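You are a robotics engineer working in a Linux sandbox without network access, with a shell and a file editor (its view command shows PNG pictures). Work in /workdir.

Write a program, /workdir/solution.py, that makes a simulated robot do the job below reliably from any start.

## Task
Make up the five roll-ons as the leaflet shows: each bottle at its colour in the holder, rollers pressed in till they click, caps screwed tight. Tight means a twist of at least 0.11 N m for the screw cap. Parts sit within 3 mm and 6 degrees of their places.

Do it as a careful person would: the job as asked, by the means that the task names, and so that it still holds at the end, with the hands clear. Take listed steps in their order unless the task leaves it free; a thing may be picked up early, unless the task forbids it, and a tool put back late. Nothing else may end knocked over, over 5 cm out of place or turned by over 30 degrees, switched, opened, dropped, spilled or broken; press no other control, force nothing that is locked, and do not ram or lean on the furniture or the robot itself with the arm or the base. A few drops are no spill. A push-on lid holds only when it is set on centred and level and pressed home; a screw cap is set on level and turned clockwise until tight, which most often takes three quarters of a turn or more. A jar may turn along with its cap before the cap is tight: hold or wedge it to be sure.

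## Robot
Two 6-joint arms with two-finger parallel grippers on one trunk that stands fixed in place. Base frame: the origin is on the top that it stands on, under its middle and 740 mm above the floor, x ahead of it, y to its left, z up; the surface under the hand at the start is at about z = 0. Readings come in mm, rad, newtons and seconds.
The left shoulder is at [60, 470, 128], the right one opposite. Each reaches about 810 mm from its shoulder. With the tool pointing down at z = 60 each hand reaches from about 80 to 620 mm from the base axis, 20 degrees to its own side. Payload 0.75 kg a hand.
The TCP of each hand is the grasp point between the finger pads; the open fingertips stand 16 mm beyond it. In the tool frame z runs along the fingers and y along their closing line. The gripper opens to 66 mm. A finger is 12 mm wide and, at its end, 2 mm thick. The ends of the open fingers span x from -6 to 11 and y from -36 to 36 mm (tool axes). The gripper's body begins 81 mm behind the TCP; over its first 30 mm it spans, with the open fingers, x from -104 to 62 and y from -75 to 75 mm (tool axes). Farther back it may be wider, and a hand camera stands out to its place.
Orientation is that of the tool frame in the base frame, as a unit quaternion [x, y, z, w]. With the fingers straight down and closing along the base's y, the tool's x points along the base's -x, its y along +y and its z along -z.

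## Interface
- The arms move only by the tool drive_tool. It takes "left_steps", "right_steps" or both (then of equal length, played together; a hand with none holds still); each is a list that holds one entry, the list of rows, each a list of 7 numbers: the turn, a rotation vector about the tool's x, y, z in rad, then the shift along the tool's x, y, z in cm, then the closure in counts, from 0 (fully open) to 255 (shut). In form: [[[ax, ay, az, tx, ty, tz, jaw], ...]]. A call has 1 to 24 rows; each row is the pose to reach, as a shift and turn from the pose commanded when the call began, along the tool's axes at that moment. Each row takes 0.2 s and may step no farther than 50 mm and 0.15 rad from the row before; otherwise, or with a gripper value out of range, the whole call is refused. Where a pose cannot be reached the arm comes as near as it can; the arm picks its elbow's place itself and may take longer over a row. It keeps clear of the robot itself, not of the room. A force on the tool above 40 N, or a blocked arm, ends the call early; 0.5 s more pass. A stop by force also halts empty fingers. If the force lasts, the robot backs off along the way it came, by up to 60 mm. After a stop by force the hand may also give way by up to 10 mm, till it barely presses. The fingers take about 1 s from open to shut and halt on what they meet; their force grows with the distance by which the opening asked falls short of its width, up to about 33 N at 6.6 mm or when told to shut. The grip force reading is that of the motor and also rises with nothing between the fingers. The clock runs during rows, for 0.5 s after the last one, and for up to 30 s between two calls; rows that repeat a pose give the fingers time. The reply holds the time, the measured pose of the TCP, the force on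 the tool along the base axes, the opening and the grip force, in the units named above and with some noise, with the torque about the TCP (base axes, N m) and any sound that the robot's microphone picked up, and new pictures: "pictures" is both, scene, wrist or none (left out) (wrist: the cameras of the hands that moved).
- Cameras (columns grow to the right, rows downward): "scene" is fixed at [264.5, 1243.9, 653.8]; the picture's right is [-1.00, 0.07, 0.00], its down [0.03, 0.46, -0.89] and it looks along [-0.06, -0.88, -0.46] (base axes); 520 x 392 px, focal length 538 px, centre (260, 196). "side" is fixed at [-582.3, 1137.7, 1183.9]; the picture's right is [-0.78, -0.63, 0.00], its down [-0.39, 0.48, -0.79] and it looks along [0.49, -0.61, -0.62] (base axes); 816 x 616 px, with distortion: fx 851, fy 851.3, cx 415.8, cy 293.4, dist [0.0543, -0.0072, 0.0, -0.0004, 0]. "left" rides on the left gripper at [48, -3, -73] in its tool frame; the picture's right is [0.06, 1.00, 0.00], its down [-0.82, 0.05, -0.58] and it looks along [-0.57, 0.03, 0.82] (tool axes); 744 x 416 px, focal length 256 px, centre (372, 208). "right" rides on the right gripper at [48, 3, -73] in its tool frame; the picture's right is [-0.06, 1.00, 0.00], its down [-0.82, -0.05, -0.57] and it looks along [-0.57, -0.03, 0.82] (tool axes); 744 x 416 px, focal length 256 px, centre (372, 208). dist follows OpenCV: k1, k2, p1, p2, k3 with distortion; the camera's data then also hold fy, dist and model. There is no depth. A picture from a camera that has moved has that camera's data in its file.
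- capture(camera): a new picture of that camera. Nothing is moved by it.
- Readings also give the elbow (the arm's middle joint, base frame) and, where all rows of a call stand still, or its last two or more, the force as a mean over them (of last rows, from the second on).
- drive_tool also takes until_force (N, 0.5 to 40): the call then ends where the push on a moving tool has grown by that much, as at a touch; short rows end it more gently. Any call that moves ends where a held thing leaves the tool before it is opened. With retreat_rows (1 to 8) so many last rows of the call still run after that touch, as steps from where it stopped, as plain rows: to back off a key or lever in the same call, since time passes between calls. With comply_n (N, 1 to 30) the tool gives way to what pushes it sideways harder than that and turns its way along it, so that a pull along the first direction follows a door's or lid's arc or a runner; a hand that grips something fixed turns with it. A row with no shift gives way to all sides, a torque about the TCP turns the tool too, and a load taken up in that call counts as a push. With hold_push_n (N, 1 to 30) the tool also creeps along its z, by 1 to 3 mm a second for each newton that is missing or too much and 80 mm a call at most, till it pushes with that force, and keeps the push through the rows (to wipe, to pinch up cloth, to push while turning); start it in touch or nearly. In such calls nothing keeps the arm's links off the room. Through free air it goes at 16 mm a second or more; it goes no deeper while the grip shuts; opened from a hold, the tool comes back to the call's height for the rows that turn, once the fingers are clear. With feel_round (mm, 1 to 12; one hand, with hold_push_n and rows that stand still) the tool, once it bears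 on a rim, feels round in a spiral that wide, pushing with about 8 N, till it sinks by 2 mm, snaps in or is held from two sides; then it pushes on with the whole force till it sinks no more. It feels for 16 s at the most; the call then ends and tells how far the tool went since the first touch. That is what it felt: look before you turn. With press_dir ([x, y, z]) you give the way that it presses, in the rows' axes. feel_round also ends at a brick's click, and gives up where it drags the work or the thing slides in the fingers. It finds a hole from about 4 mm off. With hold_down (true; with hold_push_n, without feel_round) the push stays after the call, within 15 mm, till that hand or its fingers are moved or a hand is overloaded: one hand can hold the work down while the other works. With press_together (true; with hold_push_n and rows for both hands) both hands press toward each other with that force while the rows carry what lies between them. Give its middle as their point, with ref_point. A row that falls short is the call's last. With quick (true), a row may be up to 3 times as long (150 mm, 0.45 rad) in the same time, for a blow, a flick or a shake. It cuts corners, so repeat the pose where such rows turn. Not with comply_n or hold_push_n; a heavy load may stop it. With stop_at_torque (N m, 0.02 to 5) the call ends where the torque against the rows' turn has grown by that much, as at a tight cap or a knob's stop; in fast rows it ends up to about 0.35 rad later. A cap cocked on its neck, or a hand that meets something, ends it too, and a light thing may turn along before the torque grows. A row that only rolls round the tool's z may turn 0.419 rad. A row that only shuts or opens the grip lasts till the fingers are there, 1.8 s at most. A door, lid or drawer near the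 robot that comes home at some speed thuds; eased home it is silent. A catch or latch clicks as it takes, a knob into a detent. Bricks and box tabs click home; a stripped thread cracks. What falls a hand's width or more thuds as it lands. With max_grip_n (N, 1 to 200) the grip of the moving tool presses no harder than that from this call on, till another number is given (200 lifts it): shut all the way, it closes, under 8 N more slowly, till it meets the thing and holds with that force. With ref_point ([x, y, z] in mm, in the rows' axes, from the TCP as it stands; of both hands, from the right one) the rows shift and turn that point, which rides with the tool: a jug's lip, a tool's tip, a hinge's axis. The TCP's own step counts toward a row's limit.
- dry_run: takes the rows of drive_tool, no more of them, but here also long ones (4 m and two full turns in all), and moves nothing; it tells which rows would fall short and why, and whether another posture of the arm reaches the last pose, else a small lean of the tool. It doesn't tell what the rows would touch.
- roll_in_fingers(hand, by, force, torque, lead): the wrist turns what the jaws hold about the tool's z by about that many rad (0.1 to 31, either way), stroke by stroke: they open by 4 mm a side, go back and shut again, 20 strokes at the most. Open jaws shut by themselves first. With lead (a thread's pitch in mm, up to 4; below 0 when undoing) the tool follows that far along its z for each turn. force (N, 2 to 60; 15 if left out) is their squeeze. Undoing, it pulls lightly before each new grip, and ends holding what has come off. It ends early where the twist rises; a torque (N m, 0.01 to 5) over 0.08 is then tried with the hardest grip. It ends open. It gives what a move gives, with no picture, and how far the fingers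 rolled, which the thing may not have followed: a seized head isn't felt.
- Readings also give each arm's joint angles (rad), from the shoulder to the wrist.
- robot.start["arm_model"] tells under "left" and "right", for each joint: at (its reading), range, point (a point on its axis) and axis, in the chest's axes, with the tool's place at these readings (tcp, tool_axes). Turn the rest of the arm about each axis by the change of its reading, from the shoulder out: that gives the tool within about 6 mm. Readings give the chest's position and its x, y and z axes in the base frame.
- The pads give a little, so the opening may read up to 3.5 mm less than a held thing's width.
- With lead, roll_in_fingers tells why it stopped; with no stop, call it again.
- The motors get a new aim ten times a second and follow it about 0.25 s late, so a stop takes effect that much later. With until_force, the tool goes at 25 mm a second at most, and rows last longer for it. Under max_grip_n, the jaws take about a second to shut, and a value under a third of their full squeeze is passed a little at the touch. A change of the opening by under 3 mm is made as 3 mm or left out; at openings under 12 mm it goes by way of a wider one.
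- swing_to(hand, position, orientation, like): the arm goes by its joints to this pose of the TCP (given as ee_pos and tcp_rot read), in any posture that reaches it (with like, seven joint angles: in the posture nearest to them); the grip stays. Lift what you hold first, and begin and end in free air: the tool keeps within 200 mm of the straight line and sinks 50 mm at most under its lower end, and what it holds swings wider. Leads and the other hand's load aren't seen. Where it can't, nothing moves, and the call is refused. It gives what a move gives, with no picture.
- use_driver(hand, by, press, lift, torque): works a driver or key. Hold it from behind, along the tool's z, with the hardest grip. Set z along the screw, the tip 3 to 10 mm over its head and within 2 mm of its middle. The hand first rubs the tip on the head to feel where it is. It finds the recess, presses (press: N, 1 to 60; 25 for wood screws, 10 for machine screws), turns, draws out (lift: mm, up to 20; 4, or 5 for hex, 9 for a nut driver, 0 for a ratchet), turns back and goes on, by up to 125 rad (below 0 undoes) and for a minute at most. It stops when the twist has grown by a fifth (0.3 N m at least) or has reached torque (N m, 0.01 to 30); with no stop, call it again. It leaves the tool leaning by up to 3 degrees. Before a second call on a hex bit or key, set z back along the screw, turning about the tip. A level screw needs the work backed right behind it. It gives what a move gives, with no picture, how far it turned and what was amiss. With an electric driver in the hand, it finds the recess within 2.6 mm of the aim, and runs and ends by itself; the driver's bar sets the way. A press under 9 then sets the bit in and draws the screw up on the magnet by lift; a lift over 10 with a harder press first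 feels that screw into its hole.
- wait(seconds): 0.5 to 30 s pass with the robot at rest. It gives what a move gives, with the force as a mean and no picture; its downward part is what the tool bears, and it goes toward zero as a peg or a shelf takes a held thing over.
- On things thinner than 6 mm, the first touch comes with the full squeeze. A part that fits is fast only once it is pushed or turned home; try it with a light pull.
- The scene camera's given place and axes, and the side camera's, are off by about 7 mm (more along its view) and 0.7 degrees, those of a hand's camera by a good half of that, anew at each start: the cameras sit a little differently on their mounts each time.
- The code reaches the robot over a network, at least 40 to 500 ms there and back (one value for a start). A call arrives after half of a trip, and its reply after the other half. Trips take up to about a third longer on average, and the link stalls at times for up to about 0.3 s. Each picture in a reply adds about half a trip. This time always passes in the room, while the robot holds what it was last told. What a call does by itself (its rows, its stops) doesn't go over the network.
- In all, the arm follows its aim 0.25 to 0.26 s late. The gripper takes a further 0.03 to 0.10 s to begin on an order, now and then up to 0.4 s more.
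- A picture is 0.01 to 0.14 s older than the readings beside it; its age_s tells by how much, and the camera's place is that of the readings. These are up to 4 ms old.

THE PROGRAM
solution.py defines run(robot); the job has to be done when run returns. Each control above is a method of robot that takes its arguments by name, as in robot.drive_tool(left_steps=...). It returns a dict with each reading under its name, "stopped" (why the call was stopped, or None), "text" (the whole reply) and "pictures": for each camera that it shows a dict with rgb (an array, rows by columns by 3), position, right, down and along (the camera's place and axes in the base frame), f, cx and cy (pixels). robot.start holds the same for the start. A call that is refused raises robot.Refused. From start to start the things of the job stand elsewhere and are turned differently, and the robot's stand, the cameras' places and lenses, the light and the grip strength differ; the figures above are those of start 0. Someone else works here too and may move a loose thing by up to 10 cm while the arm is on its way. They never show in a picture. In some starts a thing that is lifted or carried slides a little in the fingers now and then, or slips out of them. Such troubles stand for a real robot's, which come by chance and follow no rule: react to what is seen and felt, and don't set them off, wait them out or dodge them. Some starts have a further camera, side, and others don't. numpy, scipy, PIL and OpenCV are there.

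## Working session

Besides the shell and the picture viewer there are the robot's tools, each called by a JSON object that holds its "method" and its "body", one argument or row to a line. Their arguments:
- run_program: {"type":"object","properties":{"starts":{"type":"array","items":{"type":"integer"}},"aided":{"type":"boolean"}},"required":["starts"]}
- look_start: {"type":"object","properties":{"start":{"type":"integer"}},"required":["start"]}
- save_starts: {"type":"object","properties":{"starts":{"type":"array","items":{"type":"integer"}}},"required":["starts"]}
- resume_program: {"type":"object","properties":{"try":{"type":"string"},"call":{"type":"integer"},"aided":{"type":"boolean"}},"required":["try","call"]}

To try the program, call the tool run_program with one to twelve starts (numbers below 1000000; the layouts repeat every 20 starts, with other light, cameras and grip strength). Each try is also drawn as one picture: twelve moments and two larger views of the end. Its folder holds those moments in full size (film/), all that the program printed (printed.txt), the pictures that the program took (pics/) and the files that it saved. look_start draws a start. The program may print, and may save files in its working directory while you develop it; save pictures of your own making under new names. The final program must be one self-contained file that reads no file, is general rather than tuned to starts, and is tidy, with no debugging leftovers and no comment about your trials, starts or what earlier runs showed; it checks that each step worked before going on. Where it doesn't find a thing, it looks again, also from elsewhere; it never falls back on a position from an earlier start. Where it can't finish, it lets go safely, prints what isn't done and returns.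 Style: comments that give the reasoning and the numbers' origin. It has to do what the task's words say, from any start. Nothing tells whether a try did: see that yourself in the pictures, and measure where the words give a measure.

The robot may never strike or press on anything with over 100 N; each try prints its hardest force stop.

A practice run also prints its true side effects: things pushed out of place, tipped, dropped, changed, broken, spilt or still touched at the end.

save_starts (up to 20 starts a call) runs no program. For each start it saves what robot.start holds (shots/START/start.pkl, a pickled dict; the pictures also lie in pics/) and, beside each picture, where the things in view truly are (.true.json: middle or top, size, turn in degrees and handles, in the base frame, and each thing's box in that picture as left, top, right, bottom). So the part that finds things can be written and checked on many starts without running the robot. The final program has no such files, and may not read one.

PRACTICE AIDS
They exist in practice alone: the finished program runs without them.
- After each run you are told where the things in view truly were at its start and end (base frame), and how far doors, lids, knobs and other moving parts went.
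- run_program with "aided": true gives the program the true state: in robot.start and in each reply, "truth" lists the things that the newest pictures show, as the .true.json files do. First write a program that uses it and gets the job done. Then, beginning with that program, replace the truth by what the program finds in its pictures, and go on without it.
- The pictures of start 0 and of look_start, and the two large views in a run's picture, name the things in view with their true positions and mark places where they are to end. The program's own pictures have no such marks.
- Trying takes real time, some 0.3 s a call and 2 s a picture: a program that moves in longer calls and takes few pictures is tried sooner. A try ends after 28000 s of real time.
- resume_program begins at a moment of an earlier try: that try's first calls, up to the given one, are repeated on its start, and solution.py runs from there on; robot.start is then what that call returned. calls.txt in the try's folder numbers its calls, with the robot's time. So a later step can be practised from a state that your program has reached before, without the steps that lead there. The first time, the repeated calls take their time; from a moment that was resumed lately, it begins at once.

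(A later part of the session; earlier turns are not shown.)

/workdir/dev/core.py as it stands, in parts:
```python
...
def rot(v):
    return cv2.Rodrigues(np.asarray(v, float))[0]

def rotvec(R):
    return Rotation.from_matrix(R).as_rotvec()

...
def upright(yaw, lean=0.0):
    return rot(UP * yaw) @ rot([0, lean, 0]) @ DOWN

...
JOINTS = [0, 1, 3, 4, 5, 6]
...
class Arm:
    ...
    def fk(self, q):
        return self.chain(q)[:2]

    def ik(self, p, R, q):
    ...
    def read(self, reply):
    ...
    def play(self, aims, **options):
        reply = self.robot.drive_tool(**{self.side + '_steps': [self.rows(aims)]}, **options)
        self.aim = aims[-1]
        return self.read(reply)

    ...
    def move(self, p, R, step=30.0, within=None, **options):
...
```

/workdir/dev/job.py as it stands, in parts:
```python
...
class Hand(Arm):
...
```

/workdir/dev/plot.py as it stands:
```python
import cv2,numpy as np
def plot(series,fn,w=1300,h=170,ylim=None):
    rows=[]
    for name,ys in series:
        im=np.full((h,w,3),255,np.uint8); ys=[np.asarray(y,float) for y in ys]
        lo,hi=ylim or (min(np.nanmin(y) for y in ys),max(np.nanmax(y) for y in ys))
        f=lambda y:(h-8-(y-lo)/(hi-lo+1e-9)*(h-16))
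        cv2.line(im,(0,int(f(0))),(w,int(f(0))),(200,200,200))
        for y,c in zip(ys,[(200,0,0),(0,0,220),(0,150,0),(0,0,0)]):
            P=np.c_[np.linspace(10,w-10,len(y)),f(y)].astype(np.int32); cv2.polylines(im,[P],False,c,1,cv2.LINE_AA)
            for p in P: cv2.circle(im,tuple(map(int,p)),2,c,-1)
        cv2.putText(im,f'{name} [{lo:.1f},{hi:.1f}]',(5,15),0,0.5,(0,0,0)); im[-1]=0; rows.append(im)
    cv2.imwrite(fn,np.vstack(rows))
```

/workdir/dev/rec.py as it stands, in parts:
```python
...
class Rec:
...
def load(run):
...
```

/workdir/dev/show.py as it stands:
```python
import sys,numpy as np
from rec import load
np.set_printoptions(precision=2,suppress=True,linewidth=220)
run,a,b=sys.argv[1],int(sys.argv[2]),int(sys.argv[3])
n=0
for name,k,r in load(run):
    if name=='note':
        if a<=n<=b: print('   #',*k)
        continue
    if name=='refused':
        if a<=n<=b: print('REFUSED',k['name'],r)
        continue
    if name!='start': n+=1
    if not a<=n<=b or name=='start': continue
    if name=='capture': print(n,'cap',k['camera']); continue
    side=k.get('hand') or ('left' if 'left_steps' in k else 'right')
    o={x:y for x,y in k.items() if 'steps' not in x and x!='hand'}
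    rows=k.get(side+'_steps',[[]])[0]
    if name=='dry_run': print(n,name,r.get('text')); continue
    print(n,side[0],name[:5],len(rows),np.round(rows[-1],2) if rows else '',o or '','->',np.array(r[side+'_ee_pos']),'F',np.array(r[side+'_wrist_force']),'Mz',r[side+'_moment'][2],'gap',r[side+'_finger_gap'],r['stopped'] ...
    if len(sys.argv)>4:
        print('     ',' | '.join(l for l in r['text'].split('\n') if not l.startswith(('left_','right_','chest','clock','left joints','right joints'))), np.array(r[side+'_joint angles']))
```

View /workdir/runs/010_start0/b.jpg

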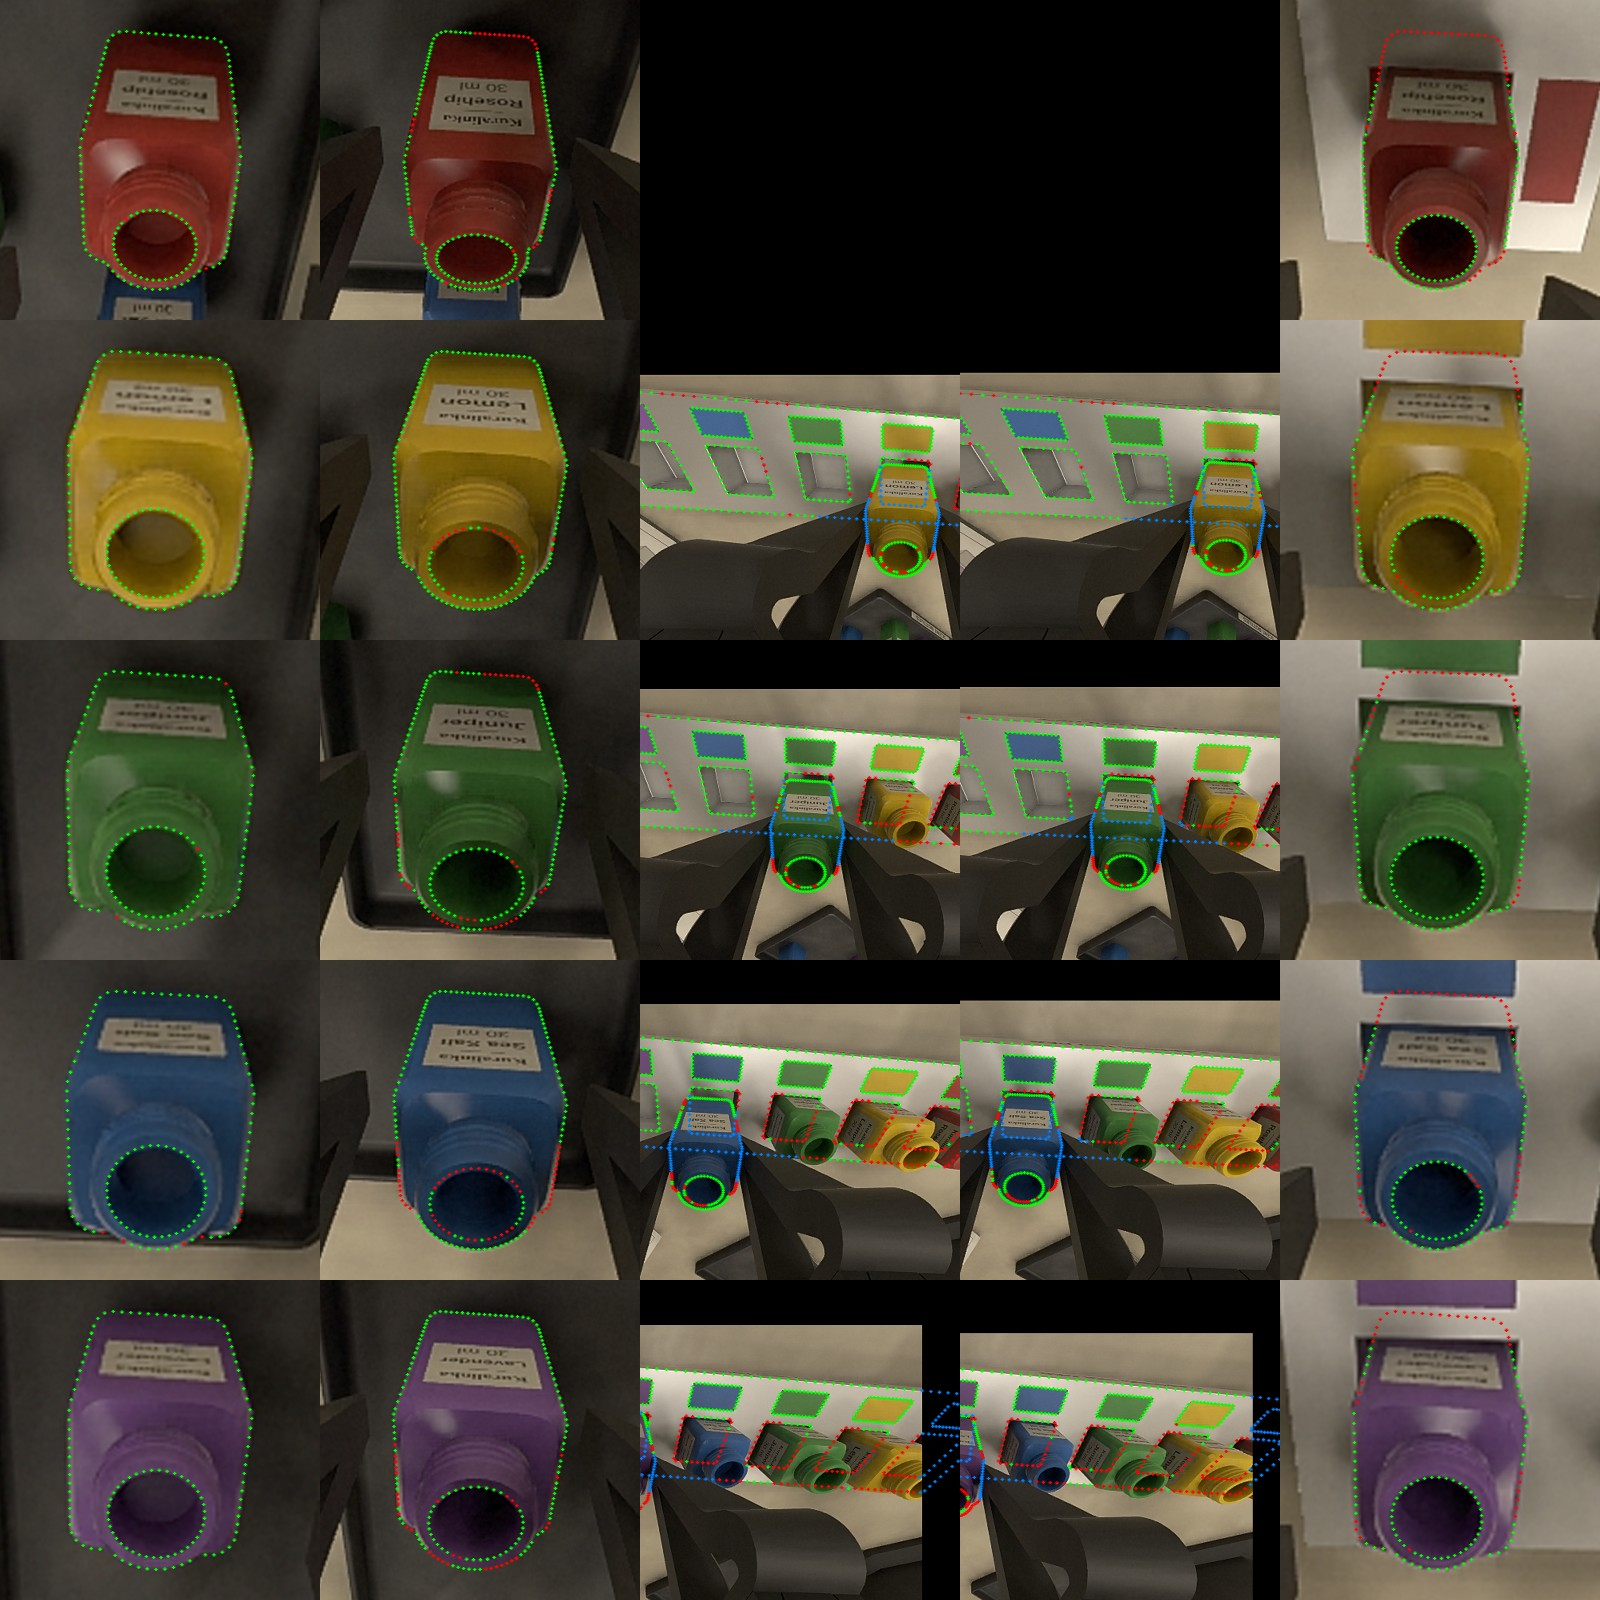

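```bash
cd /workdir/dev; python3 show.py 010_start0 128 165 | cut -c1-190
```

```text
128 l drive 3 [ -0.01   0.01  -0.     0.2    0.41   7.69 255.  ]  -> [275.4 109.2 101.6] F [ 0.2 -0.1  1. ] Mz -0.08 gap 30.8  
129 cap left
130 l drive 1 [ -0.    -0.02   0.03   0.61   0.7    1.31 255.  ]  -> [268.3 109.2  87.3] F [ 0.8 -1.1  1. ] Mz -0.02 gap 30.8  
131 l drive 1 [  0.02   0.01  -0.    -0.32  -0.56  -0.97 255.  ]  -> [269.3 110.8  86.9] F [-0.7  0.4 -3. ] Mz 0.07 gap 30.8  
132 l drive 1 [  0.01   0.     0.     0.37  -0.03  -0.5  255.  ]  -> [270.3 110.6  88. ] F [ 0.2  0.8 -2.6] Mz -0.03 gap 30.8  
133 l drive 1 [  0.01   0.01   0.     0.15  -0.07  -0.38 255.  ]  -> [270.6 108.8  92.7] F [ 0.  -0.6 -2.4] Mz 0.04 gap 30.8  
134 l drive 1 [ -0.02  -0.01   0.     0.04   0.14   0.64 255.  ]  -> [269.4 108.4  93.1] F [-2.   2.3 -0.8] Mz 0.04 gap 30.8  
135 l drive 1 [ -0.    -0.     0.    -0.09  -0.03   0.14 255.  ]  -> [269.8 108.2  93.1] F [-2.1  4.2 -1.2] Mz 0.0 gap 30.8  
136 l drive 1 [ -0.01  -0.01  -0.01  -0.46   0.1    0.41 255.  ]  -> [270.  108.7  92.2] F [-0.5  0.2  0. ] Mz -0.07 gap 30.8  
137 cap left
138 l drive 3 [ -0.01  -0.     0.02   0.11   0.09   1.18 255.  ]  -> [271.7 107.4  84.7] F [-0.6  0.6  5.3] Mz 0.12 gap 30.8  
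139 l drive 5 [ -0.     0.     0.02   0.45   0.53   2.59 255.  ]  -> [271.1 106.2  81.5] F [-5.5 10.1 36.6] Mz 0.11 gap 31.2  
140 l drive 2 [ 0.  0.  0.  0.  0.  0. 85.]  -> [268.5 108.7  54.7] F [0.5 2.4 0.7] Mz 0.02 gap 44.0  
141 l drive 3 [ 0.01 -0.01 -0.01 -0.4  -0.37 -6.24 85.  ]  -> [268.1 111.  105.2] F [-0.3 -0.1 -3.5] Mz -0.02 gap 44.0  
142 cap left
143 l drive 3 [-0.    0.   -0.   -0.43 -0.11 -6.79 69.  ]  -> [267.5 111.1 172.6] F [-0.4  0.8 -2.1] Mz 0.02 gap 48.0  
144 l drive 20 [  0.     0.04   2.32 -27.13  18.17   1.68  69.  ]  -> [258.6 434.3 173. ] F [ 2.  -2.   1.5] Mz 0.05 gap 48.0  
145 l drive 3 [ 0.    0.03  0.01  0.05 -0.28  6.82 69.  ]  -> [258.2 436.8 108.5] F [0.4 0.1 1.9] Mz -0.08 gap 48.0  
146 cap left
147 l drive 4 [ 0.   -0.01  0.01 -0.61 -0.2   4.98 69.  ]  -> [258.9 433.1  57.7] F [0.6 0.  1.1] Mz -0.06 gap 48.0  
148 l drive 1 [-0.    0.   -0.   -0.13  0.29 -0.25 69.  ]  -> [257.3 433.4  56.1] F [-2.8  2.3 -1.8] Mz -0.03 gap 48.0  
149 l drive 1 [-0.02 -0.01 -0.   -0.15  0.33 -0.52 69.  ]  -> [260.3 432.   58.9] F [ 0.5  0.  -2.3] Mz -0.01 gap 48.0  
150 cap left
151 l drive 2 [  0.   0.   0.   0.   0.   0. 255.]  -> [260.6 431.8  59.3] F [0.2 0.6 0. ] Mz -0.01 gap 30.8  
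152 l drive 4 [ -0.01   0.01  -0.02   0.4    0.57 -11.45 255.  ]  -> [262.  431.9 169.7] F [ 0.8 -1.2 -3.5] Mz 0.06 gap 30.8  
153 l drive 20 [  0.03  -0.01  -2.35 -35.41  -3.22  -0.99 255.  ]  -> [323.4  84.4 170.5] F [-2.8  5.3 -2.9] Mz -0.05 gap 30.8  
154 l drive 3 [ -0.     0.01  -0.     0.2    0.16   7.64 255.  ]  -> [323.5  81.8  99.3] F [ 0.3 -0.8  1.9] Mz -0.1 gap 30.8  
155 cap left
156 l drive 1 [ -0.01  -0.06  -0.     0.6    0.1    0.16 255.  ]  -> [322.   81.2  93. ] F [-3.   4.3 -1.5] Mz -0.04 gap 30.8  
157 l drive 1 [  0.01   0.     0.    -0.09   0.07  -0.76 255.  ]  -> [321.7  81.2  95.6] F [-0.4  2.3 -2.6] Mz -0.05 gap 30.8  
158 l drive 1 [  0.     0.     0.    -0.1    0.17  -0.1  255.  ]  -> [321.4  81.   93.9] F [ 3.6 -5.5 -1.3] Mz -0.01 gap 30.8  
159 l drive 1 [  0.     0.    -0.01  -0.44  -0.08  -0.34 255.  ]  -> [321.8  81.8  94.4] F [ 3.7 -3.4 -3.6] Mz 0.05 gap 30.8  
160 l drive 1 [  0.01   0.01  -0.    -0.01   0.04  -0.34 255.  ]  -> [320.9  82.5 101.3] F [ 3.2 -6.1 -0.3] Mz 0.02 gap 30.8  
161 l drive 1 [ -0.01  -0.    -0.     0.13  -0.16   0.4  255.  ]  -> [320.8  82.6 101.2] F [-0.7  0.3 -0.7] Mz 0.01 gap 30.8  
162 l drive 1 [ -0.01  -0.    -0.01   0.07  -0.06   0.34 255.  ]  -> [320.5  82.4 101.5] F [-3.3  5.9 -1.5] Mz -0.05 gap 30.8  
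163 cap left
164 l drive 1 [ -0.    -0.01   0.1    0.4    0.04  -0.39 255.  ]  -> [320.9  80.3 104.5] F [-3.3  4.8 -1.5] Mz 0.08 gap 30.8  
165 l drive 1 [  0.01   0.    -0.    -0.56  -0.02  -0.35 255.  ]  -> [322.4  80.7 104.4] F [ 0.4 -1.9 -0.4] Mz 0.09 gap 30.8  
```

```bash
cd /workdir/dev; cat > c3.py <<'E'
import sys
from core import *
from rec import load
import plot
np.set_printoptions(precision=1,suppress=True,linewidth=200)
class F: pass
def chain(run,side):
    L=load(run); r=F(); r.start=L[0][2]; A=Arm(r,side)
    p,R=A.fk(A.q); c=A.q.copy(); out=[]; n=0
    for name,k,rep in L[1:]:
        if name in('note','refused'): continue
        n+=1
        if name!='drive_tool' or side+'_steps' not in k: continue
        row=k[side+'_steps'][0][-1]
        p=p+R@np.array(row[3:6])*10; R=R@rot(row[:3])
        q0=A.q.copy(); c0=c.copy(); A.read(rep); c=A.ik(p,R,A.q)
        out.append((n,len(k[side+'_steps'][0]),(c-c0)*1e3,(A.q-q0)*1e3,(c-A.q)*1e3,A.q.copy()))
    return out
if __name__=='__main__':
    for n,rows,dc,dq,lead,q in chain(sys.argv[1],'left'):
        if int(sys.argv[2])<=n<=int(sys.argv[3]): print(n,rows,' | '.join('%6.1f %6.1f %5.1f'%x for x in zip(np.clip(dc,-999,999),np.clip(dq,-999,999),lead)))
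E
python3 c3.py 010_start0 84 137
```

```text
84 20  674.0  681.6   0.6 |  427.7  408.4  11.6 | -421.3 -425.0 -14.3 |    5.1  -12.1   2.8 |   14.7   26.9   4.1 |  999.0  999.0   1.9
85 3   -9.8   -4.8  -4.4 |   65.6   65.4  11.9 |  179.0  160.9   3.8 |   13.3    9.6   6.5 | -243.2 -237.7  -1.4 |   -6.1    2.2  -6.3
87 1   20.5   11.5   4.5 |   23.9   27.2   8.5 |    6.2    2.2   7.8 |  -18.3  -10.3  -1.6 |  -18.3  -16.2  -3.6 |    8.0   -0.9   2.5
88 1  -10.0   -0.4  -5.1 |  -16.0   -0.2  -7.3 |    4.1    7.8   4.1 |   -4.1   -4.6  -1.1 |   -2.2   -7.1   1.3 |    3.0    3.8   1.7
89 1   -0.8   -0.5  -5.4 |   -3.0   -1.1  -9.2 |  -12.0    1.1  -9.0 |    0.5   -1.4   0.8 |    4.9    6.1   0.2 |   -6.0   -0.1  -4.2
90 1   -0.3   -0.8  -4.9 |   -2.0   -1.4  -9.8 |   -4.8   -1.0 -12.8 |    3.5   -1.0   5.3 |   -4.0   -5.6   1.8 |   -0.8   -2.0  -3.0
91 1    0.5    1.0  -5.4 |   -0.5   -0.7  -9.6 |   -3.9   -4.9 -11.7 |    2.9    1.9   6.4 |    4.5    1.6   4.7 |    6.0    1.7   1.3
92 1   -0.5   -0.8  -5.0 |    0.2   -1.8  -7.6 |   12.0   -0.7   1.0 |    1.0    4.7   2.7 |    2.9    4.1   3.5 |   -0.5    1.4  -0.7
93 1    0.4   -1.2  -3.5 |   15.8   -0.9   9.1 |    1.8    1.7   1.1 |   -4.0   -2.2   0.9 |   -4.0   -0.7   0.2 |   -5.5   -1.9  -4.3
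95 1    0.6   -0.1  -2.8 |    2.6    2.1   9.6 |    0.3   -1.3   2.7 |   -0.7   -1.9   2.2 |    0.1    1.5  -1.2 |   12.0    2.4   5.4
96 1    0.7   -0.5  -1.6 |    0.5    0.8   9.3 |    1.7    1.5   2.9 |    4.0   -0.7   6.9 |   -1.4   -6.0   3.5 |    3.6   11.7  -2.8
97 1    7.5    1.8   4.1 |   -0.3    2.1   7.0 |    0.1    0.4   2.6 |    1.9    3.5   5.3 |    4.6    7.3   0.8 |   -8.1   -2.6  -8.3
98 1   -0.7    1.5   1.9 |  -15.7    2.2 -10.9 |   -0.2   -1.4   3.8 |   -3.9   -2.0   3.4 |   -4.0    1.4  -4.6 |   -5.6   -3.9  -9.9
99 1   -9.4   -2.1  -5.4 |   -4.5   -3.6 -11.8 |    1.2    2.2   2.7 |    0.5    1.2   2.7 |   -4.0   -7.0  -1.6 |   -1.7   -5.2  -6.4
101 1   16.4    8.3   2.7 |   20.9   -0.1   9.3 |  -17.2   -3.0 -11.5 |  -16.3  -19.4   5.8 |   13.7    7.7   4.4 |   14.4   10.0  -2.1
102 1  -10.0   -1.5  -5.7 |    5.2    2.4  12.1 |   -3.2   -0.9 -13.8 |    4.0    4.9   4.9 |    5.0    2.0   7.4 |    1.7    0.9  -1.2
103 1   -0.5   -1.9  -4.3 |    2.8    4.8  10.1 |   -2.3   -5.0 -11.1 |   -4.0    0.6   0.3 |    3.0    4.2   6.1 |    0.8    2.2  -2.6
104 1    9.9   -1.2   6.8 |  -16.0   -0.1  -5.8 |   12.0    0.3   0.6 |   -2.1   -4.4   2.6 |   -4.1    0.1   1.9 |   -6.1   -2.1  -6.6
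105 1    2.6    3.3   6.2 |   -1.9    1.0  -8.7 |    2.4   -1.5   4.5 |    4.0    2.2   4.4 |   -1.4    0.4   0.2 |    0.7    0.6  -6.4
106 1   -0.6   -0.0   5.6 |   -2.9    0.1 -11.8 |    3.8    0.2   8.2 |    0.1   -0.0   4.5 |   -1.7   -0.3  -1.2 |    0.2    0.0  -6.3
107 1   -0.6    0.3   4.6 |   -3.0    0.0 -14.9 |    3.7    1.8  10.0 |    0.1    0.2   4.3 |   -1.4    0.2  -2.8 |    0.1    0.3  -6.5
109 3  -16.7   -5.9  -6.2 |   25.6    1.0   9.7 |   27.8   33.8   4.0 |   17.2    9.5  12.0 |  -49.7  -54.5   2.0 |  -18.3   -8.0 -16.7
110 4   -2.4   -6.6  -2.0 |   43.6   30.8  22.5 |   34.6   30.2   8.5 |    7.2    9.5   9.7 |  -68.8  -60.7  -6.1 |   -8.2  -16.7  -8.3
111 2   -0.0    0.4  -2.5 |   -0.0   12.0  10.4 |   -0.0    3.6   4.8 |    0.0    5.4   4.3 |    0.0   -6.0  -0.0 |   -0.0    2.6 -10.9
112 3    9.0    3.2   3.4 |  -87.3  -66.9  -9.9 | -115.8  -97.5 -13.5 |   -7.0   -2.3  -0.5 |  189.8  181.1   8.6 |    5.9   -3.7  -1.3
114 3   -0.2    2.2   0.9 |  -56.7  -65.8  -0.8 | -154.6 -145.1 -23.0 |    0.3   -3.3   3.1 |  211.3  205.4  14.5 |   -7.9   -5.4  -3.9
115 20 -760.1 -758.1  -1.2 | -182.4 -196.9  13.7 |  223.0  219.3 -19.3 |   11.5   30.6 -16.0 |  -56.9  -51.8   9.3 | -999.0 -999.0  -2.9
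116 3    6.8   -0.5   6.1 |   67.6   63.5  17.8 |  170.1  151.1  -0.4 |  -19.4  -15.5 -20.0 | -225.9 -216.0  -0.6 |    6.3   -5.0   8.4
118 4    1.7    1.9   5.9 |   89.9   96.0  11.6 |   97.9   98.9  -1.4 |   -5.1   -7.5 -17.5 | -183.9 -188.9   4.4 |   20.3   11.2  17.5
119 1    3.0    3.1   5.8 |  -15.9    2.5  -6.8 |  -12.0   -1.6 -11.8 |    4.4    2.3 -15.4 |    4.2   -0.1   8.7 |    7.9   10.2  15.1
120 1   -0.4   -0.3   5.7 |   -8.2   -2.5 -12.5 |    0.7   -1.5  -9.7 |    2.2    1.3 -14.6 |    4.4    8.3   4.8 |   -6.0    0.3   8.9
121 1   -0.2    0.3   5.1 |   -5.8  -10.2  -8.2 |   11.3    3.1  -1.4 |    0.8    1.9 -15.8 |   -4.0   -7.0   7.8 |   -2.5   -0.8   7.1
122 1   -0.7    1.4   3.0 |   16.0    1.3   6.5 |  -12.0   -1.8 -11.6 |   -3.9   -7.7 -12.0 |    4.0    1.0  10.8 |   -1.9    3.0   2.2
123 1   -8.8   -3.6  -2.3 |    2.9    0.4   9.1 |   12.0    3.3  -2.9 |    6.5    6.6 -12.0 |    2.2   -0.6  13.6 |   -4.7  -11.6   9.1
125 2    0.0   -1.9  -0.4 |    0.0    0.1   9.0 |   -0.0    2.2  -5.2 |    0.0    0.5 -12.6 |    0.0    3.9   9.6 |   -0.0   -2.2  11.3
126 4    4.7   -2.3   6.6 | -162.4 -148.6  -4.8 | -257.7 -238.5 -24.4 |    2.0    3.2 -13.8 |  400.8  396.2  14.3 |   -1.2   -3.2  13.4
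127 20  662.0  665.5   3.1 |  365.6  353.3   7.6 | -429.7 -446.5  -7.5 |   -1.9  -16.2   0.4 |   74.4   90.6  -2.0 |  999.0  999.0   9.0
128 3  -10.2   -2.0  -5.2 |   55.5   54.3   8.8 |  184.4  171.2   5.8 |   13.8    4.5   9.6 | -240.6 -241.2  -1.3 |    3.2   14.9  -2.7
130 1   27.0   18.7   3.2 |   16.1   13.7  11.2 |   24.9   31.1  -0.4 |  -17.1   -9.5   2.0 |  -26.5  -31.8   4.0 |    9.1    6.6  -0.2
131 1  -10.0   -4.0  -2.9 |  -15.9    0.1  -4.8 |  -12.0    1.3 -13.7 |   -4.2    0.2  -2.4 |    5.3    2.4   6.9 |   -5.9   -4.1  -2.0
132 1   10.0    2.9   4.2 |   -6.6   -0.4 -11.1 |   -7.2   -2.9 -18.0 |   -4.2  -10.9   4.3 |    2.9    1.9   7.9 |    5.9    6.9  -3.0
133 1   -0.1   -0.4   4.5 |   -6.2   -9.1  -8.2 |   -4.3   -3.4 -18.8 |    6.6    4.1   6.8 |    0.9   -1.7  10.5 |   -5.9   -2.3  -6.6
134 1    0.4    1.0   3.9 |   15.9   -0.1   7.8 |   -0.7   -1.5 -18.0 |    2.5    4.5   4.9 |    2.7    3.4   9.9 |   -3.6   -3.6  -6.7
135 1   -0.7    0.3   2.9 |    2.9    1.1   9.5 |    0.7   -1.5 -15.8 |   -4.0   -2.1   3.0 |   -0.7    0.4   8.7 |   -0.1   -3.4  -3.5
136 1   -9.2   -0.0  -6.3 |    1.7    1.3   9.9 |   11.4    1.3  -5.7 |    0.2   -2.2   5.4 |   -3.3   -0.5   5.9 |    6.0    3.6  -1.1
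```

```bash
cd /workdir; cat > solution.py <<'E'
import numpy as np, sys
sys.path.insert(0,'/workdir/dev')
from rec import Rec
from job import *
np.set_printoptions(precision=1,suppress=True,linewidth=200,floatmode='fixed')
def run(robot):
    robot=Rec(robot)
    h=Hand(robot,'left'); f=open('out.txt','w')
    h.move([300,150,150],upright(0)); h.move([300,150,120],upright(0))
    import core
    def step(j,d,rows,hold):
        q0=h.q.copy(); a=h.aim.copy(); b=a.copy(); b[j]+=d*1e-3
        h.play(list(np.linspace(a,b,rows+1)[1:])+[b]*hold); q1=h.q.copy()
        h.read(robot.wait(seconds=1.0)); h.aim=b
        print(j,d,rows,hold,(q1-q0)*1e3,(h.q-q1)*1e3,file=f)
    for i in range(3): step(4,0,1,0)
    for rows,hold in ((1,0),(1,3),(5,2)):
        for j in (4,3,2):
            for d in (8,3,3,3,-8,-3,-3,-3): step(j,d*(2 if j==2 and abs(d)>5 else 1),rows,hold)
E
```

```text
(no output)
```

{"method": "run_program", "body": {
  "starts": [0],
  "aided": true
}}

```text
start 0: the program ran to its end; ended at 232 s after 152 calls; force stops 0; side effects: none; picture: runs/011_start0/film.png
truly, at the start (base frame, mm): capping holder middle [218.0, 138.0, 16.0], turned -29.0 degrees; red scent bottle middle [330.0, 418.0, 40.0], turned -74.0 degrees; yellow scent bottle middle [312.0, 480.0, 40.0], turned -74.0 degrees; green scent bottle middle [278.0, 370.0, 40.0], turned -74.0 degrees; blue scent bottle middle [348.0, 357.0, 40.0], turned -74.0 degrees; purple scent bottle middle [260.0, 431.0, 40.0], turned -74.0 degrees; ball roller middle [256.0, -82.0, 24.0], turned -96.0 degrees; screw cap middle [318.0, -89.0, 21.0], turned -96.0 degrees; ball roller middle [251.0, -130.0, 24.0], turned -96.0 degrees; screw cap middle [313.0, -136.0, 21.0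], turned -96.0 degrees; ball roller middle [246.0, -178.0, 24.0], turned -96.0 degrees; screw cap middle [308.0, -184.0, 21.0], turned -96.0 degrees; ball roller middle [242.0, -226.0, 24.0], turned -96.0 degrees; screw cap middle [303.0, -232.0, 21.0], turned -96.0 degrees; ball roller middle [237.0, -273.0, 24.0], turned -96.0 degrees; screw cap middle [298.0, -280.0, 21.0], turned -96.0 degrees
truly, at the end (base frame, mm): capping holder middle [218.0, 138.0, 16.0], turned -29.0 degrees; red scent bottle middle [330.0, 418.0, 40.0], turned -74.0 degrees; yellow scent bottle middle [312.0, 480.0, 40.0], turned -74.0 degrees; green scent bottle middle [278.0, 370.0, 40.0], turned -74.0 degrees; blue scent bottle middle [348.0, 357.0, 40.0], turned -74.0 degrees; purple scent bottle middle [260.0, 431.0, 40.0], turned -74.0 degrees; ball roller middle [256.0, -82.0, 24.0], turned -96.0 degrees; screw cap middle [318.0, -89.0, 21.0], turned -96.0 degrees; ball roller middle [251.0, -130.0, 24.0], turned -96.0 degrees; screw cap middle [313.0, -136.0, 21.0], turned -96.0 degrees; ball roller middle [246.0, -178.0, 24.0], turned -96.0 degrees; screw cap middle [308.0, -184.0, 21.0], turned -96.0 degrees; ball roller middle [242.0, -226.0, 24.0], turned -96.0 degrees; screw cap middle [303.0, -232.0, 21.0], turned -96.0 degrees; ball roller middle [237.0, -273.0, 24.0], turned -96.0 degrees; screw cap middle [298.0, -280.0, 21.0], turned -96.0 degrees
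```

```bash
cd /workdir; cat runs/011_start0/out.txt
```

```text
4 0 1 0 [ 0.9  2.0  0.4 -1.3 -0.8  1.3] [ 0.3 -0.3  1.5  0.0 -1.2  0.2]
4 0 1 0 [-0.6  0.7 -0.6  1.7  1.1 -1.1] [ 0.8  0.9 -0.9 -1.3  1.6  1.2]
4 0 1 0 [ 0.1 -0.2  1.0  0.0 -0.8  0.0] [ 0.2  0.0  0.7  0.0 -0.7  0.2]
4 8 1 0 [-0.4  0.8  5.9  0.9 -1.1 -2.7] [ 0.4 -0.2  0.9  0.0 -0.8  0.4]
4 3 1 0 [-0.4  0.0  0.3  0.4  2.4  1.5] [ 1.4  0.7 -1.0 -1.2  1.9 -0.3]
4 3 1 0 [-0.8 -0.7  1.4  1.7  0.5  2.7] [ 0.4 -0.3  0.7  0.0 -0.5  0.4]
4 3 1 0 [-0.3 -0.3  1.1 -0.0 -0.8 -0.3] [ 1.6  0.2  0.1 -2.5  2.9  0.4]
4 -8 1 0 [-0.2  0.5  0.4  0.4  1.9 -2.3] [ 0.7  1.2 -1.8 -0.9 -5.0  3.0]
4 -3 1 0 [ 0.2 -0.2  0.3  0.0 -0.1  0.2] [-0.4 -1.1  1.9  1.2 -2.4 -0.8]
4 -3 1 0 [-0.0  0.1  0.2  0.0 -0.3 -0.0] [ 0.3  0.5 -0.7  0.0  0.2  0.3]
4 -3 1 0 [ 0.4  1.3 -1.5 -0.9 -5.4  2.7] [ 0.2 -0.1  0.5  0.0 -0.4  0.2]
3 8 1 0 [ 0.0  0.1  0.2  2.9 -0.7 -0.9] [ 0.7 -0.9  1.6  0.0 -0.7  0.7]
3 3 1 0 [-0.4  1.5 -2.1  3.4  3.0 -3.4] [ 0.4  0.2  0.1  0.0 -0.3  0.3]
3 3 1 0 [-0.7 -1.6  1.1  2.9 -0.0  0.3] [ 0.4  0.1 -0.1  0.0  0.0  0.3]
3 3 1 0 [ 0.1  0.1 -0.6  0.0  0.4  0.2] [ 0.7 -1.0  1.4  1.3 -2.0  0.3]
3 -8 1 0 [0.0 0.0 0.0 0.0 0.0 0.0] [ 0.6  0.6 -0.8  0.0  0.2  0.6]
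3 -3 1 0 [-0.4  0.4 -0.5  0.4  2.9 -2.5] [ 0.5  0.4 -0.3 -1.7 -1.3 -1.0]
3 -3 1 0 [ 1.0 -0.5  0.7 -3.4 -2.5  0.0] [-1.8  1.7 -2.3 -2.5  3.9 -1.0]
3 -3 1 0 [ 0.1  0.3 -0.4  0.0  0.1  0.1] [-0.2  0.1 -0.5 -0.0  0.4 -0.2]
2 16 1 0 [-0.1 -0.4 10.5 -3.3 -2.5 -1.1] [ 0.7 -1.2  2.4 -1.7 -2.4  1.2]
2 3 1 0 [ 1.1  0.9  2.6 -0.8  0.9  1.4] [ 0.3 -0.4  1.3  0.0 -0.9  0.3]
2 3 1 0 [-0.8  0.1  2.8  0.4 -0.0 -0.9] [ 0.1 -0.5  1.8  0.0 -1.3  0.1]
2 3 1 0 [ 1.0 -0.0  2.9 -1.2 -1.3  1.4] [-0.6  0.3  0.2  1.7  0.6 -1.1]
2 -16 1 0 [-0.3 -0.8 -3.5  1.2  2.7 -0.7] [ 0.0  0.8 -2.2  0.0  1.4  2.0]
2 -3 1 0 [-0.1  0.3 -0.8 -0.0  0.5 -0.1] [-0.4  0.1 -2.4 -0.5 -0.6 -2.3]
2 -3 1 0 [ 1.3 -0.3 -4.2 -1.7  3.3  1.8] [-0.6  0.8 -4.0  1.2  1.6 -1.0]
2 -3 1 0 [-0.2 -1.5  1.7  2.1 -6.2  1.2] [ 0.1  0.5 -1.4  0.0  0.9  0.1]
4 8 1 3 [-0.2  0.1 -0.5 -0.0  0.4 -0.2] [0.0 0.0 0.0 0.0 0.0 0.0]
4 3 1 3 [-0.4  0.7 -3.6  0.5 15.7 -0.5] [-0.1  0.7 -1.6 -0.0  1.0 -0.1]
4 3 1 3 [-0.1  0.3 -0.8 -0.0  0.5 -0.1] [ 0.8 -0.4  0.2 -1.7 -1.0  1.3]
4 3 1 3 [ 0.1  0.1 -0.6  0.0  0.4  0.1] [-0.1 -0.3  0.4 -0.0 -0.1 -0.1]
4 -8 1 3 [-0.6 -0.6  0.8  0.8 -4.6 -0.9] [ 0.1  0.2 -0.4  0.0  0.1  0.1]
4 -3 1 3 [-0.3  0.6 -0.9  0.8 -4.1 -0.5] [ 0.0  0.0 -0.0 -0.0  0.0 -2.0]
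4 -3 1 3 [ 0.6  0.6 -0.8 -1.2  1.8  1.0] [-0.6 -0.7  0.6  1.2 -1.5 -1.0]
4 -3 1 3 [ 0.6  0.1  0.6 -0.4 -3.4  0.7] [ 0.1  0.3 -0.4  0.0  0.1  0.1]
3 8 1 3 [ 0.5  0.2 -0.7  6.7 -4.8  2.4] [ 0.2 -0.2  0.3  0.0 -0.1  0.2]
3 3 1 3 [-0.0  0.1  0.2  0.0 -0.3 -0.0] [0.0 0.0 0.0 0.0 0.0 0.0]
3 3 1 3 [-0.3 -0.4  0.9  2.9 -0.9 -1.2] [-0.0 -0.8  2.2  0.0 -1.4 -0.1]
3 3 1 3 [ 0.6  1.1 -1.2 -1.2  1.7  1.0] [ 0.2 -0.2  0.3  0.0 -0.1  0.2]
3 -8 1 3 [-0.8 -0.4  0.5  1.7  1.0 -1.4] [ 0.0 -0.1 -0.2 -0.0  0.3  0.0]
3 -3 1 3 [ 0.3  0.5 -0.7 -1.7 -1.0  0.8] [ 0.1 -0.3  0.8  0.0 -0.5  0.0]
3 -3 1 3 [ 0.0  0.0 -0.0  0.0  0.0  0.0] [0.0 0.0 0.0 0.0 0.0 0.0]
3 -3 1 3 [ 0.2 -0.5 -0.4 -7.1  3.3  0.4] [-0.2  0.2 -0.3  0.0  0.1 -0.2]
2 16 1 3 [-0.3  0.6  8.0  0.9 -3.0 -0.6] [-0.1 -0.0  0.8 -0.0 -0.7 -0.2]
2 3 1 3 [ 0.0 -0.5  4.2  0.4 -1.0 -0.1] [ 0.5  0.5 -0.0 -1.2  1.1  0.9]
2 3 1 3 [-0.8  0.6  0.2  0.4  2.0 -0.9] [-0.4  0.7  0.1  0.4  2.0 -0.5]
2 3 1 3 [ 0.5 -0.4  1.9  0.0 -1.6  0.4] [ 0.5  0.5 -0.0 -1.2  1.1  0.9]
2 -16 1 3 [-0.7 -0.4 -4.0 -0.0  4.4 -0.6] [ 0.0  0.9 -2.0 -0.0  1.1  0.0]
2 -3 1 3 [ -0.5  -0.6  -0.1   0.7 -13.7  -0.7] [ 0.1 -0.9  1.2 -0.0 -0.3 -1.9]
2 -3 1 3 [ 0.5  0.2 -0.6 -1.2  2.0  0.9] [-0.1  0.2 -1.0 -0.0  0.8 -0.1]
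2 -3 1 3 [-0.1 -1.2 -1.5 -0.0  2.7 -0.1] [-0.1  0.7 -1.6 -0.0  1.0 -0.1]
4 8 5 2 [-0.1  0.3 -0.8 -0.0  0.5 -0.1] [ 0.0 -0.1 -0.2 -0.0  0.3  0.0]
4 3 5 2 [-0.6 -0.7  0.6  2.1  4.0 -1.3] [-0.1  0.3 -0.8 -0.0  0.5 -0.1]
4 3 5 2 [ 1.5 -0.6  0.9 -7.1  2.2  3.7] [-0.1  0.3 -0.8 -0.0  0.5 -0.1]
4 3 5 2 [-0.2  0.1 -0.4  3.4  2.7 -1.2] [-0.0 -0.0 -0.0 -0.0  0.0 -0.0]
4 -8 5 2 [-0.9 -0.2 -0.5  2.0 -5.3 -1.5] [ 0.1  0.1 -0.6  0.0  0.4  0.1]
4 -3 5 2 [ 0.6 -0.3 -0.2 -1.2  2.2  0.9] [ 0.1  0.6 -1.2  0.0  0.6  0.1]
4 -3 5 2 [-0.1  0.3 -0.8 -0.0  0.5 -0.1] [ 0.3  0.5 -0.7  0.0  0.2  0.3]
4 -3 5 2 [ -0.4  -0.1   0.0   2.9 -10.4   0.7] [0.0 0.0 0.0 0.0 0.0 0.0]
3 8 5 2 [ 0.1  0.1 -0.6  0.0  0.4  0.1] [0.0 0.0 0.0 0.0 0.0 0.0]
3 3 5 2 [ 0.7  0.1 -0.2  1.3 -1.6  0.3] [ 0.2 -0.2  0.3  0.0 -0.1  0.2]
3 3 5 2 [-0.7  0.1  0.7  9.3  0.8 -1.6] [0.0 0.0 0.0 0.0 0.0 0.0]
3 3 5 2 [-0.1 -0.3  0.4 -0.0 -0.1 -0.1] [ 0.0 -0.0  0.0 -0.0 -0.0  0.0]
3 -8 5 2 [ 0.4  0.1 -0.1 -1.7 -1.2  0.9] [-0.1 -0.3  0.4 -0.0 -0.1 -0.1]
3 -3 5 2 [-0.0 -0.2 -0.4 -7.1  3.1  0.3] [ 0.1  0.1 -0.6 -0.0  0.4  0.2]
3 -3 5 2 [ 0.1  0.7 -1.0 -0.0  0.3  0.1] [-0.1 -0.1  0.6 -0.0 -0.4 -0.2]
3 -3 5 2 [-0.1 -0.4  0.1 -0.0  0.2 -0.1] [-0.2  0.1 -0.5 -0.0  0.4 -0.2]
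2 16 5 2 [ 0.1  0.6  9.4 -4.6 -0.8 -0.5] [ 0.1 -0.7  1.6  0.0 -1.0  0.1]
2 3 5 2 [ 0.6  0.9 -0.2 -1.2  0.9  1.0] [-0.2 -1.4  1.9 -0.0 -0.6 -0.2]
2 3 5 2 [ 0.1  0.2  6.8 -0.8 -2.6  0.3] [-0.6  0.3  0.2  1.7  0.6 -1.1]
2 3 5 2 [-0.0 -1.0  1.8  0.4  2.0 -0.2] [ 0.1 -0.3  0.8  0.0 -0.5  0.1]
2 -16 5 2 [-0.4  0.9 -8.1  0.8  2.8  1.4] [-0.3  0.3 -1.5 -0.0  1.2 -0.3]
2 -3 5 2 [ 0.9 -0.4 -0.6  0.8 -3.4  0.6] [-0.1  0.5 -1.8 -0.0  1.3 -0.1]
2 -3 5 2 [-0.8  0.4 -5.5 -0.0  5.1 -0.7] [-0.5 -0.5  0.0  1.2 -1.1 -0.9]
2 -3 5 2 [ 2.0  0.2 -2.4 -4.2 -5.7  3.4] [ 0.0 -0.1 -0.2 -0.0  0.3  0.0]
```

```bash
cd /workdir/dev; python3 - <<'E'
from core import *
from rec import load
np.set_printoptions(precision=1,suppress=True,linewidth=200)
L=load('011_start0')
class F: pass
r=F(); r.start=L[0][2]; A=Arm(r,'left')
Q=np.array([np.array(x[2]['left_joint angles'])[JOINTS] for x in L[1:]])*1e3
P=np.array([x[2]['left_ee_pos'] for x in L[1:]])
print(L[5][2]['left_joint angles'],L[5][2]['left_tcp_rot'])
for i in list(range(2,56,2))+list(range(104,150,2)):
    print(i,np.round(Q[i]-Q[i-1]).astype(int),np.round(Q[i+1]-Q[i]).astype(int),P[i+1]-P[i], (A.fk(Q[i]/1e3)[0]-P[i]), (rotvec(A.fk(Q[i]/1e3)[1]@Rotation.from_quat(L[i+1][2]['left_tcp_rot']).as_matrix().T)*1e3))
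E
```

```text
[0.929, 0.183, 0.0, 1.695, 0.002, 1.264, 0.934] [-0.003, 1.0, -0.001, 0.0]
2 [ 0  1  0  0 -1  0] [0 0 0 0 0 0] [-0.2  0.1 -0.3] [-0.4 -0.1  0. ] [-0.3  1.8  0.3]
4 [0 0 2 0 0 0] [0 0 0 0 0 0] [-0.1  0.  -0.1] [-0.4  0.2 -0.2] [1.3 1.  0.3]
6 [0 0 0 0 0 0] [1 0 0 0 0 0] [-0.1  0.  -0.2] [-0.2  0.1  0.1] [-0.7  1.   0.3]
8 [ 0  0  7 -2 -4  0] [0 0 1 0 0 0] [-0.2  0.  -0.2] [ 0.  -0.1  0.4] [-1.2 -2.7  0.7]
10 [0 0 0 0 4 1] [0 0 0 0 0 0] [-0.3 -0.1  0. ] [-0.1  0.3  0.4] [ 0.9 -1.7 -0.3]
12 [0 0 0 0 1 0] [0 0 0 0 0 0] [-0.2  0.  -0.1] [0.3 0.2 0.5] [-0.3 -3.1 -2.3]
14 [0 2 0 0 0 0] [2 0 0 0 4 0] [-0.5  0.4 -0.1] [ 0.5 -0.  -0. ] [ 1.3 -1.9 -2.3]
16 [0 0 0 0 2 0] [ 0  0  0  0 -7  2] [ 0.8 -1.3  0. ] [-0.  -0.3  0.4] [ 0.1 -0.4 -0.3]
18 [0 0 0 0 0 0] [0 0 2 0 0 0] [-0.1  0.  -0.1] [ 0.1 -0.2  0.4] [-1.5 -0.6 -0.3]
20 [0 0 0 0 0 0] [ 0  0 -2  0  0  0] [ 0.  -0.2  0. ] [-0.1  0.3  0. ] [ 2.1  0.6 -0.3]
22 [ 0  0  0  0 -7  2] [0 0 2 0 0 0] [-0.1  0.  -0.1] [0.1 0.1 0.7] [-1.2 -0.7 -0.3]
24 [0 0 0 3 0 0] [2 0 0 0 0 0] [-0.4  0.1 -0.1] [-0.2  0.6  0.3] [0.8 0.8 0.6]
26 [0 0 0 2 0 0] [0 0 0 0 0 0] [-0.1 -0.1 -0.1] [-0.3  0.1  0.4] [-0.3 -1.7  1.3]
28 [0 2 0 2 0 0] [0 0 0 0 0 0] [-0.1 -0.1  0. ] [-0.1 -0.1 -0.6] [ 2.1 -1.  -0.1]
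30 [ 0  0 -2  0  0  0] [0 0 0 3 0 0] [-0.4 -0.3  0. ] [ 0.3 -0.3 -0.1] [ 0.5 -2.2 -0.1]
32 [0 0 0 0 0 0] [0 0 0 0 0 0] [-0.1 -0.3  0. ] [ 0.3 -0.4 -0.1] [0.8 0.1 0.8]
34 [ 0  0  0  0  1 -2] [ 0  0  0 -1 -1 -2] [ 0.3 -0.2 -0.1] [ 0.4 -0.3 -0.1] [-0.4 -1.3  0.8]
36 [ 0  0  0 -2 -2 -1] [ 0  0  0 -4  3  0] [0.9 0.8 0. ] [ 0.6 -0.2 -0. ] [-1.1  0.6  0.9]
38 [0 0 0 0 0 0] [0 0 0 0 0 0] [0.1 0.  0.1] [-0.1  0.1 -0. ] [-0.4 -0.6 -0.4]
40 [ 1  0  9 -5 -1  0] [0 0 2 0 0 0] [-0.1  0.2 -0.2] [-0.2 -0.1  0.1] [ 0.8 -1.7 -0.9]
42 [ 0  0  3  0 -2  1] [0 0 0 0 0 0] [-0.2  0.1 -0.2] [ 0.1 -0.   0. ] [-0.8  0.1  0.1]
44 [0 0 4 0 2 0] [0 0 0 0 0 0] [-0.2  0.2 -0.3] [-0.4  0.3 -0.1] [2.1 1.6 0.1]
46 [ 0  0  3  0 -4  0] [0 0 2 0 0 0] [-0.2  0.1 -0.2] [ 0.2 -0.2  0.2] [-0.7  1.   0.1]
48 [ 0  0 -5  0  4  0] [0 0 0 2 0 0] [ 0.2 -0.3  0.3] [ 0.3  0.1 -0.1] [ 2.1 -0.4  0. ]
50 [0 0 0 0 0 0] [ 0  0 -5  0  0  0] [ 0.7 -0.5  0.6] [-0.3  0.3 -0.5] [ 0.9  1.2 -1.3]
52 [ 0  0 -4  0  3  0] [ 0  0 -3  0  2  0] [ 0.5 -0.7  0.8] [ 0.  -0.3  0.1] [-1.9  1.6  0.7]
54 [ 0  0  0  2 -4  0] [0 0 0 0 0 0] [ 0.1 -0.2  0.2] [-0.2 -0.   0.1] [ 0.9  2.2 -0.7]
104 [0 0 0 0 0 0] [0 0 0 0 0 0] [0.  0.  0.1] [0.1 0.2 0.3] [ 0.1 -1.4  0.7]
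106 [ 0  0  0  3  5 -1] [0 0 0 0 0 0] [ 0.1 -0.1  0.1] [-0.2 -0.1  0.1] [ 0.4 -0.1  0.6]
108 [ 0  0  0 -5  3  0] [ 0  0  0 -1  0  0] [ 0.1 -0.1  0.1] [-0.1  0.1  0. ] [-0.4  1.9 -0.9]
110 [0 0 0 3 2 1] [ 0  0 -2  0  0  0] [0. 0. 0.] [-0.1  0.3 -0.2] [0.1 0.6 0.7]
112 [ 0  0  0  2 -5  0] [0 0 0 0 0 0] [ 0.  -0.1  0.1] [-0.1 -0.2  0.2] [-0.6 -0.1  1.3]
114 [ 0  0 -2  0  3  0] [0 0 0 0 0 0] [ 0.1 -0.2  0.1] [ 0.1 -0.4  0.4] [-1.8  0.5  1.3]
116 [0 0 0 0 0 0] [ 0  0 -2 -2  0  0] [ 0.  -0.2  0. ] [-0.1 -0.1  0.2] [-1.8  0.5  1.3]
118 [  0   0   0   2 -10   0] [0 0 0 0 0 0] [0. 0. 0.] [ 0.5 -0.1  0.8] [-1.5 -2.6 -0.7]
120 [0 0 0 1 2 0] [0 0 0 0 0 0] [0. 0. 0.] [0.1 0.2 0.7] [-0.4 -0.6 -0.4]
122 [ 0  0  0  2 -2  0] [0 0 0 0 0 0] [-0.1  0.   0. ] [0.2 0.2 0.7] [-1.2 -0.3  0.3]
124 [0 0 0 9 0 0] [0 0 0 0 0 0] [0. 0. 0.] [ 0.4 -0.2  0.9] [-2.2 -1.4  1.1]
126 [0 0 0 0 0 0] [ 0  0  0  0  0 -1] [0. 0. 0.] [ 0.4 -0.3  0.9] [-2.2 -1.4  1.1]
128 [ 0  0  0 -2  0  0] [0 0 0 0 0 0] [0.  0.1 0. ] [0.4 0.1 0.9] [-1.1 -0.9 -0.5]
130 [ 0  0  2 -7  3  0] [ 0  0 -2  0  0  1] [ 0.  -0.1  0.1] [-0.1  0.5  0.1] [ 0.8  0.7 -0.7]
132 [ 0  0  0  0 -1  0] [0 0 0 0 0 0] [ 0.   0.1 -0.1] [0.3 0.2 0.6] [-1.6 -1.1  0.3]
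134 [0 0 0 0 1 0] [0 0 0 0 0 0] [0.1 0.  0.1] [0.2 0.1 0.6] [-0.8 -0.5  0.3]
136 [ 0  0 11 -5 -1  0] [0 0 0 0 0 0] [-0.2  0.2 -0.2] [-0.1  0.5  0.3] [ 0.1 -0.4  0.7]
138 [0 0 2 0 0 0] [0 0 0 0 0 0] [-0.2  0.4  0. ] [-0.1  0.7  0.2] [-0.3  0.8  0.7]
140 [ 0  0  7  0 -4  0] [0 0 1 0 0 0] [-0.2  0.1 -0.2] [0.1 0.1 0.2] [-1.9  0.6  0.7]
142 [0 0 0 0 4 0] [0 0 0 0 0 0] [-0.1  0.1 -0.1] [0.3 0.1 0.3] [ 0.2 -0.5  0.7]
144 [ 0  0 -7  2  3  0] [ 0  0 -1  0  0  0] [ 0.2 -0.1  0.3] [-0.2  0.1  0.4] [-0.2  0.7 -0.7]
146 [ 0  0 -2  1 -2  0] [0 0 0 0 0 0] [ 0.2 -0.2  0.3] [0.2 0.1 0.7] [-0.8  0.5 -0.3]
148 [ 0  2 -5  0  6  0] [ 0  0 -2 -1  0  0] [ 0.1 -0.2  0.2] [-0.5  0.4 -0.4] [ 1.6  2.3 -0.4]
```

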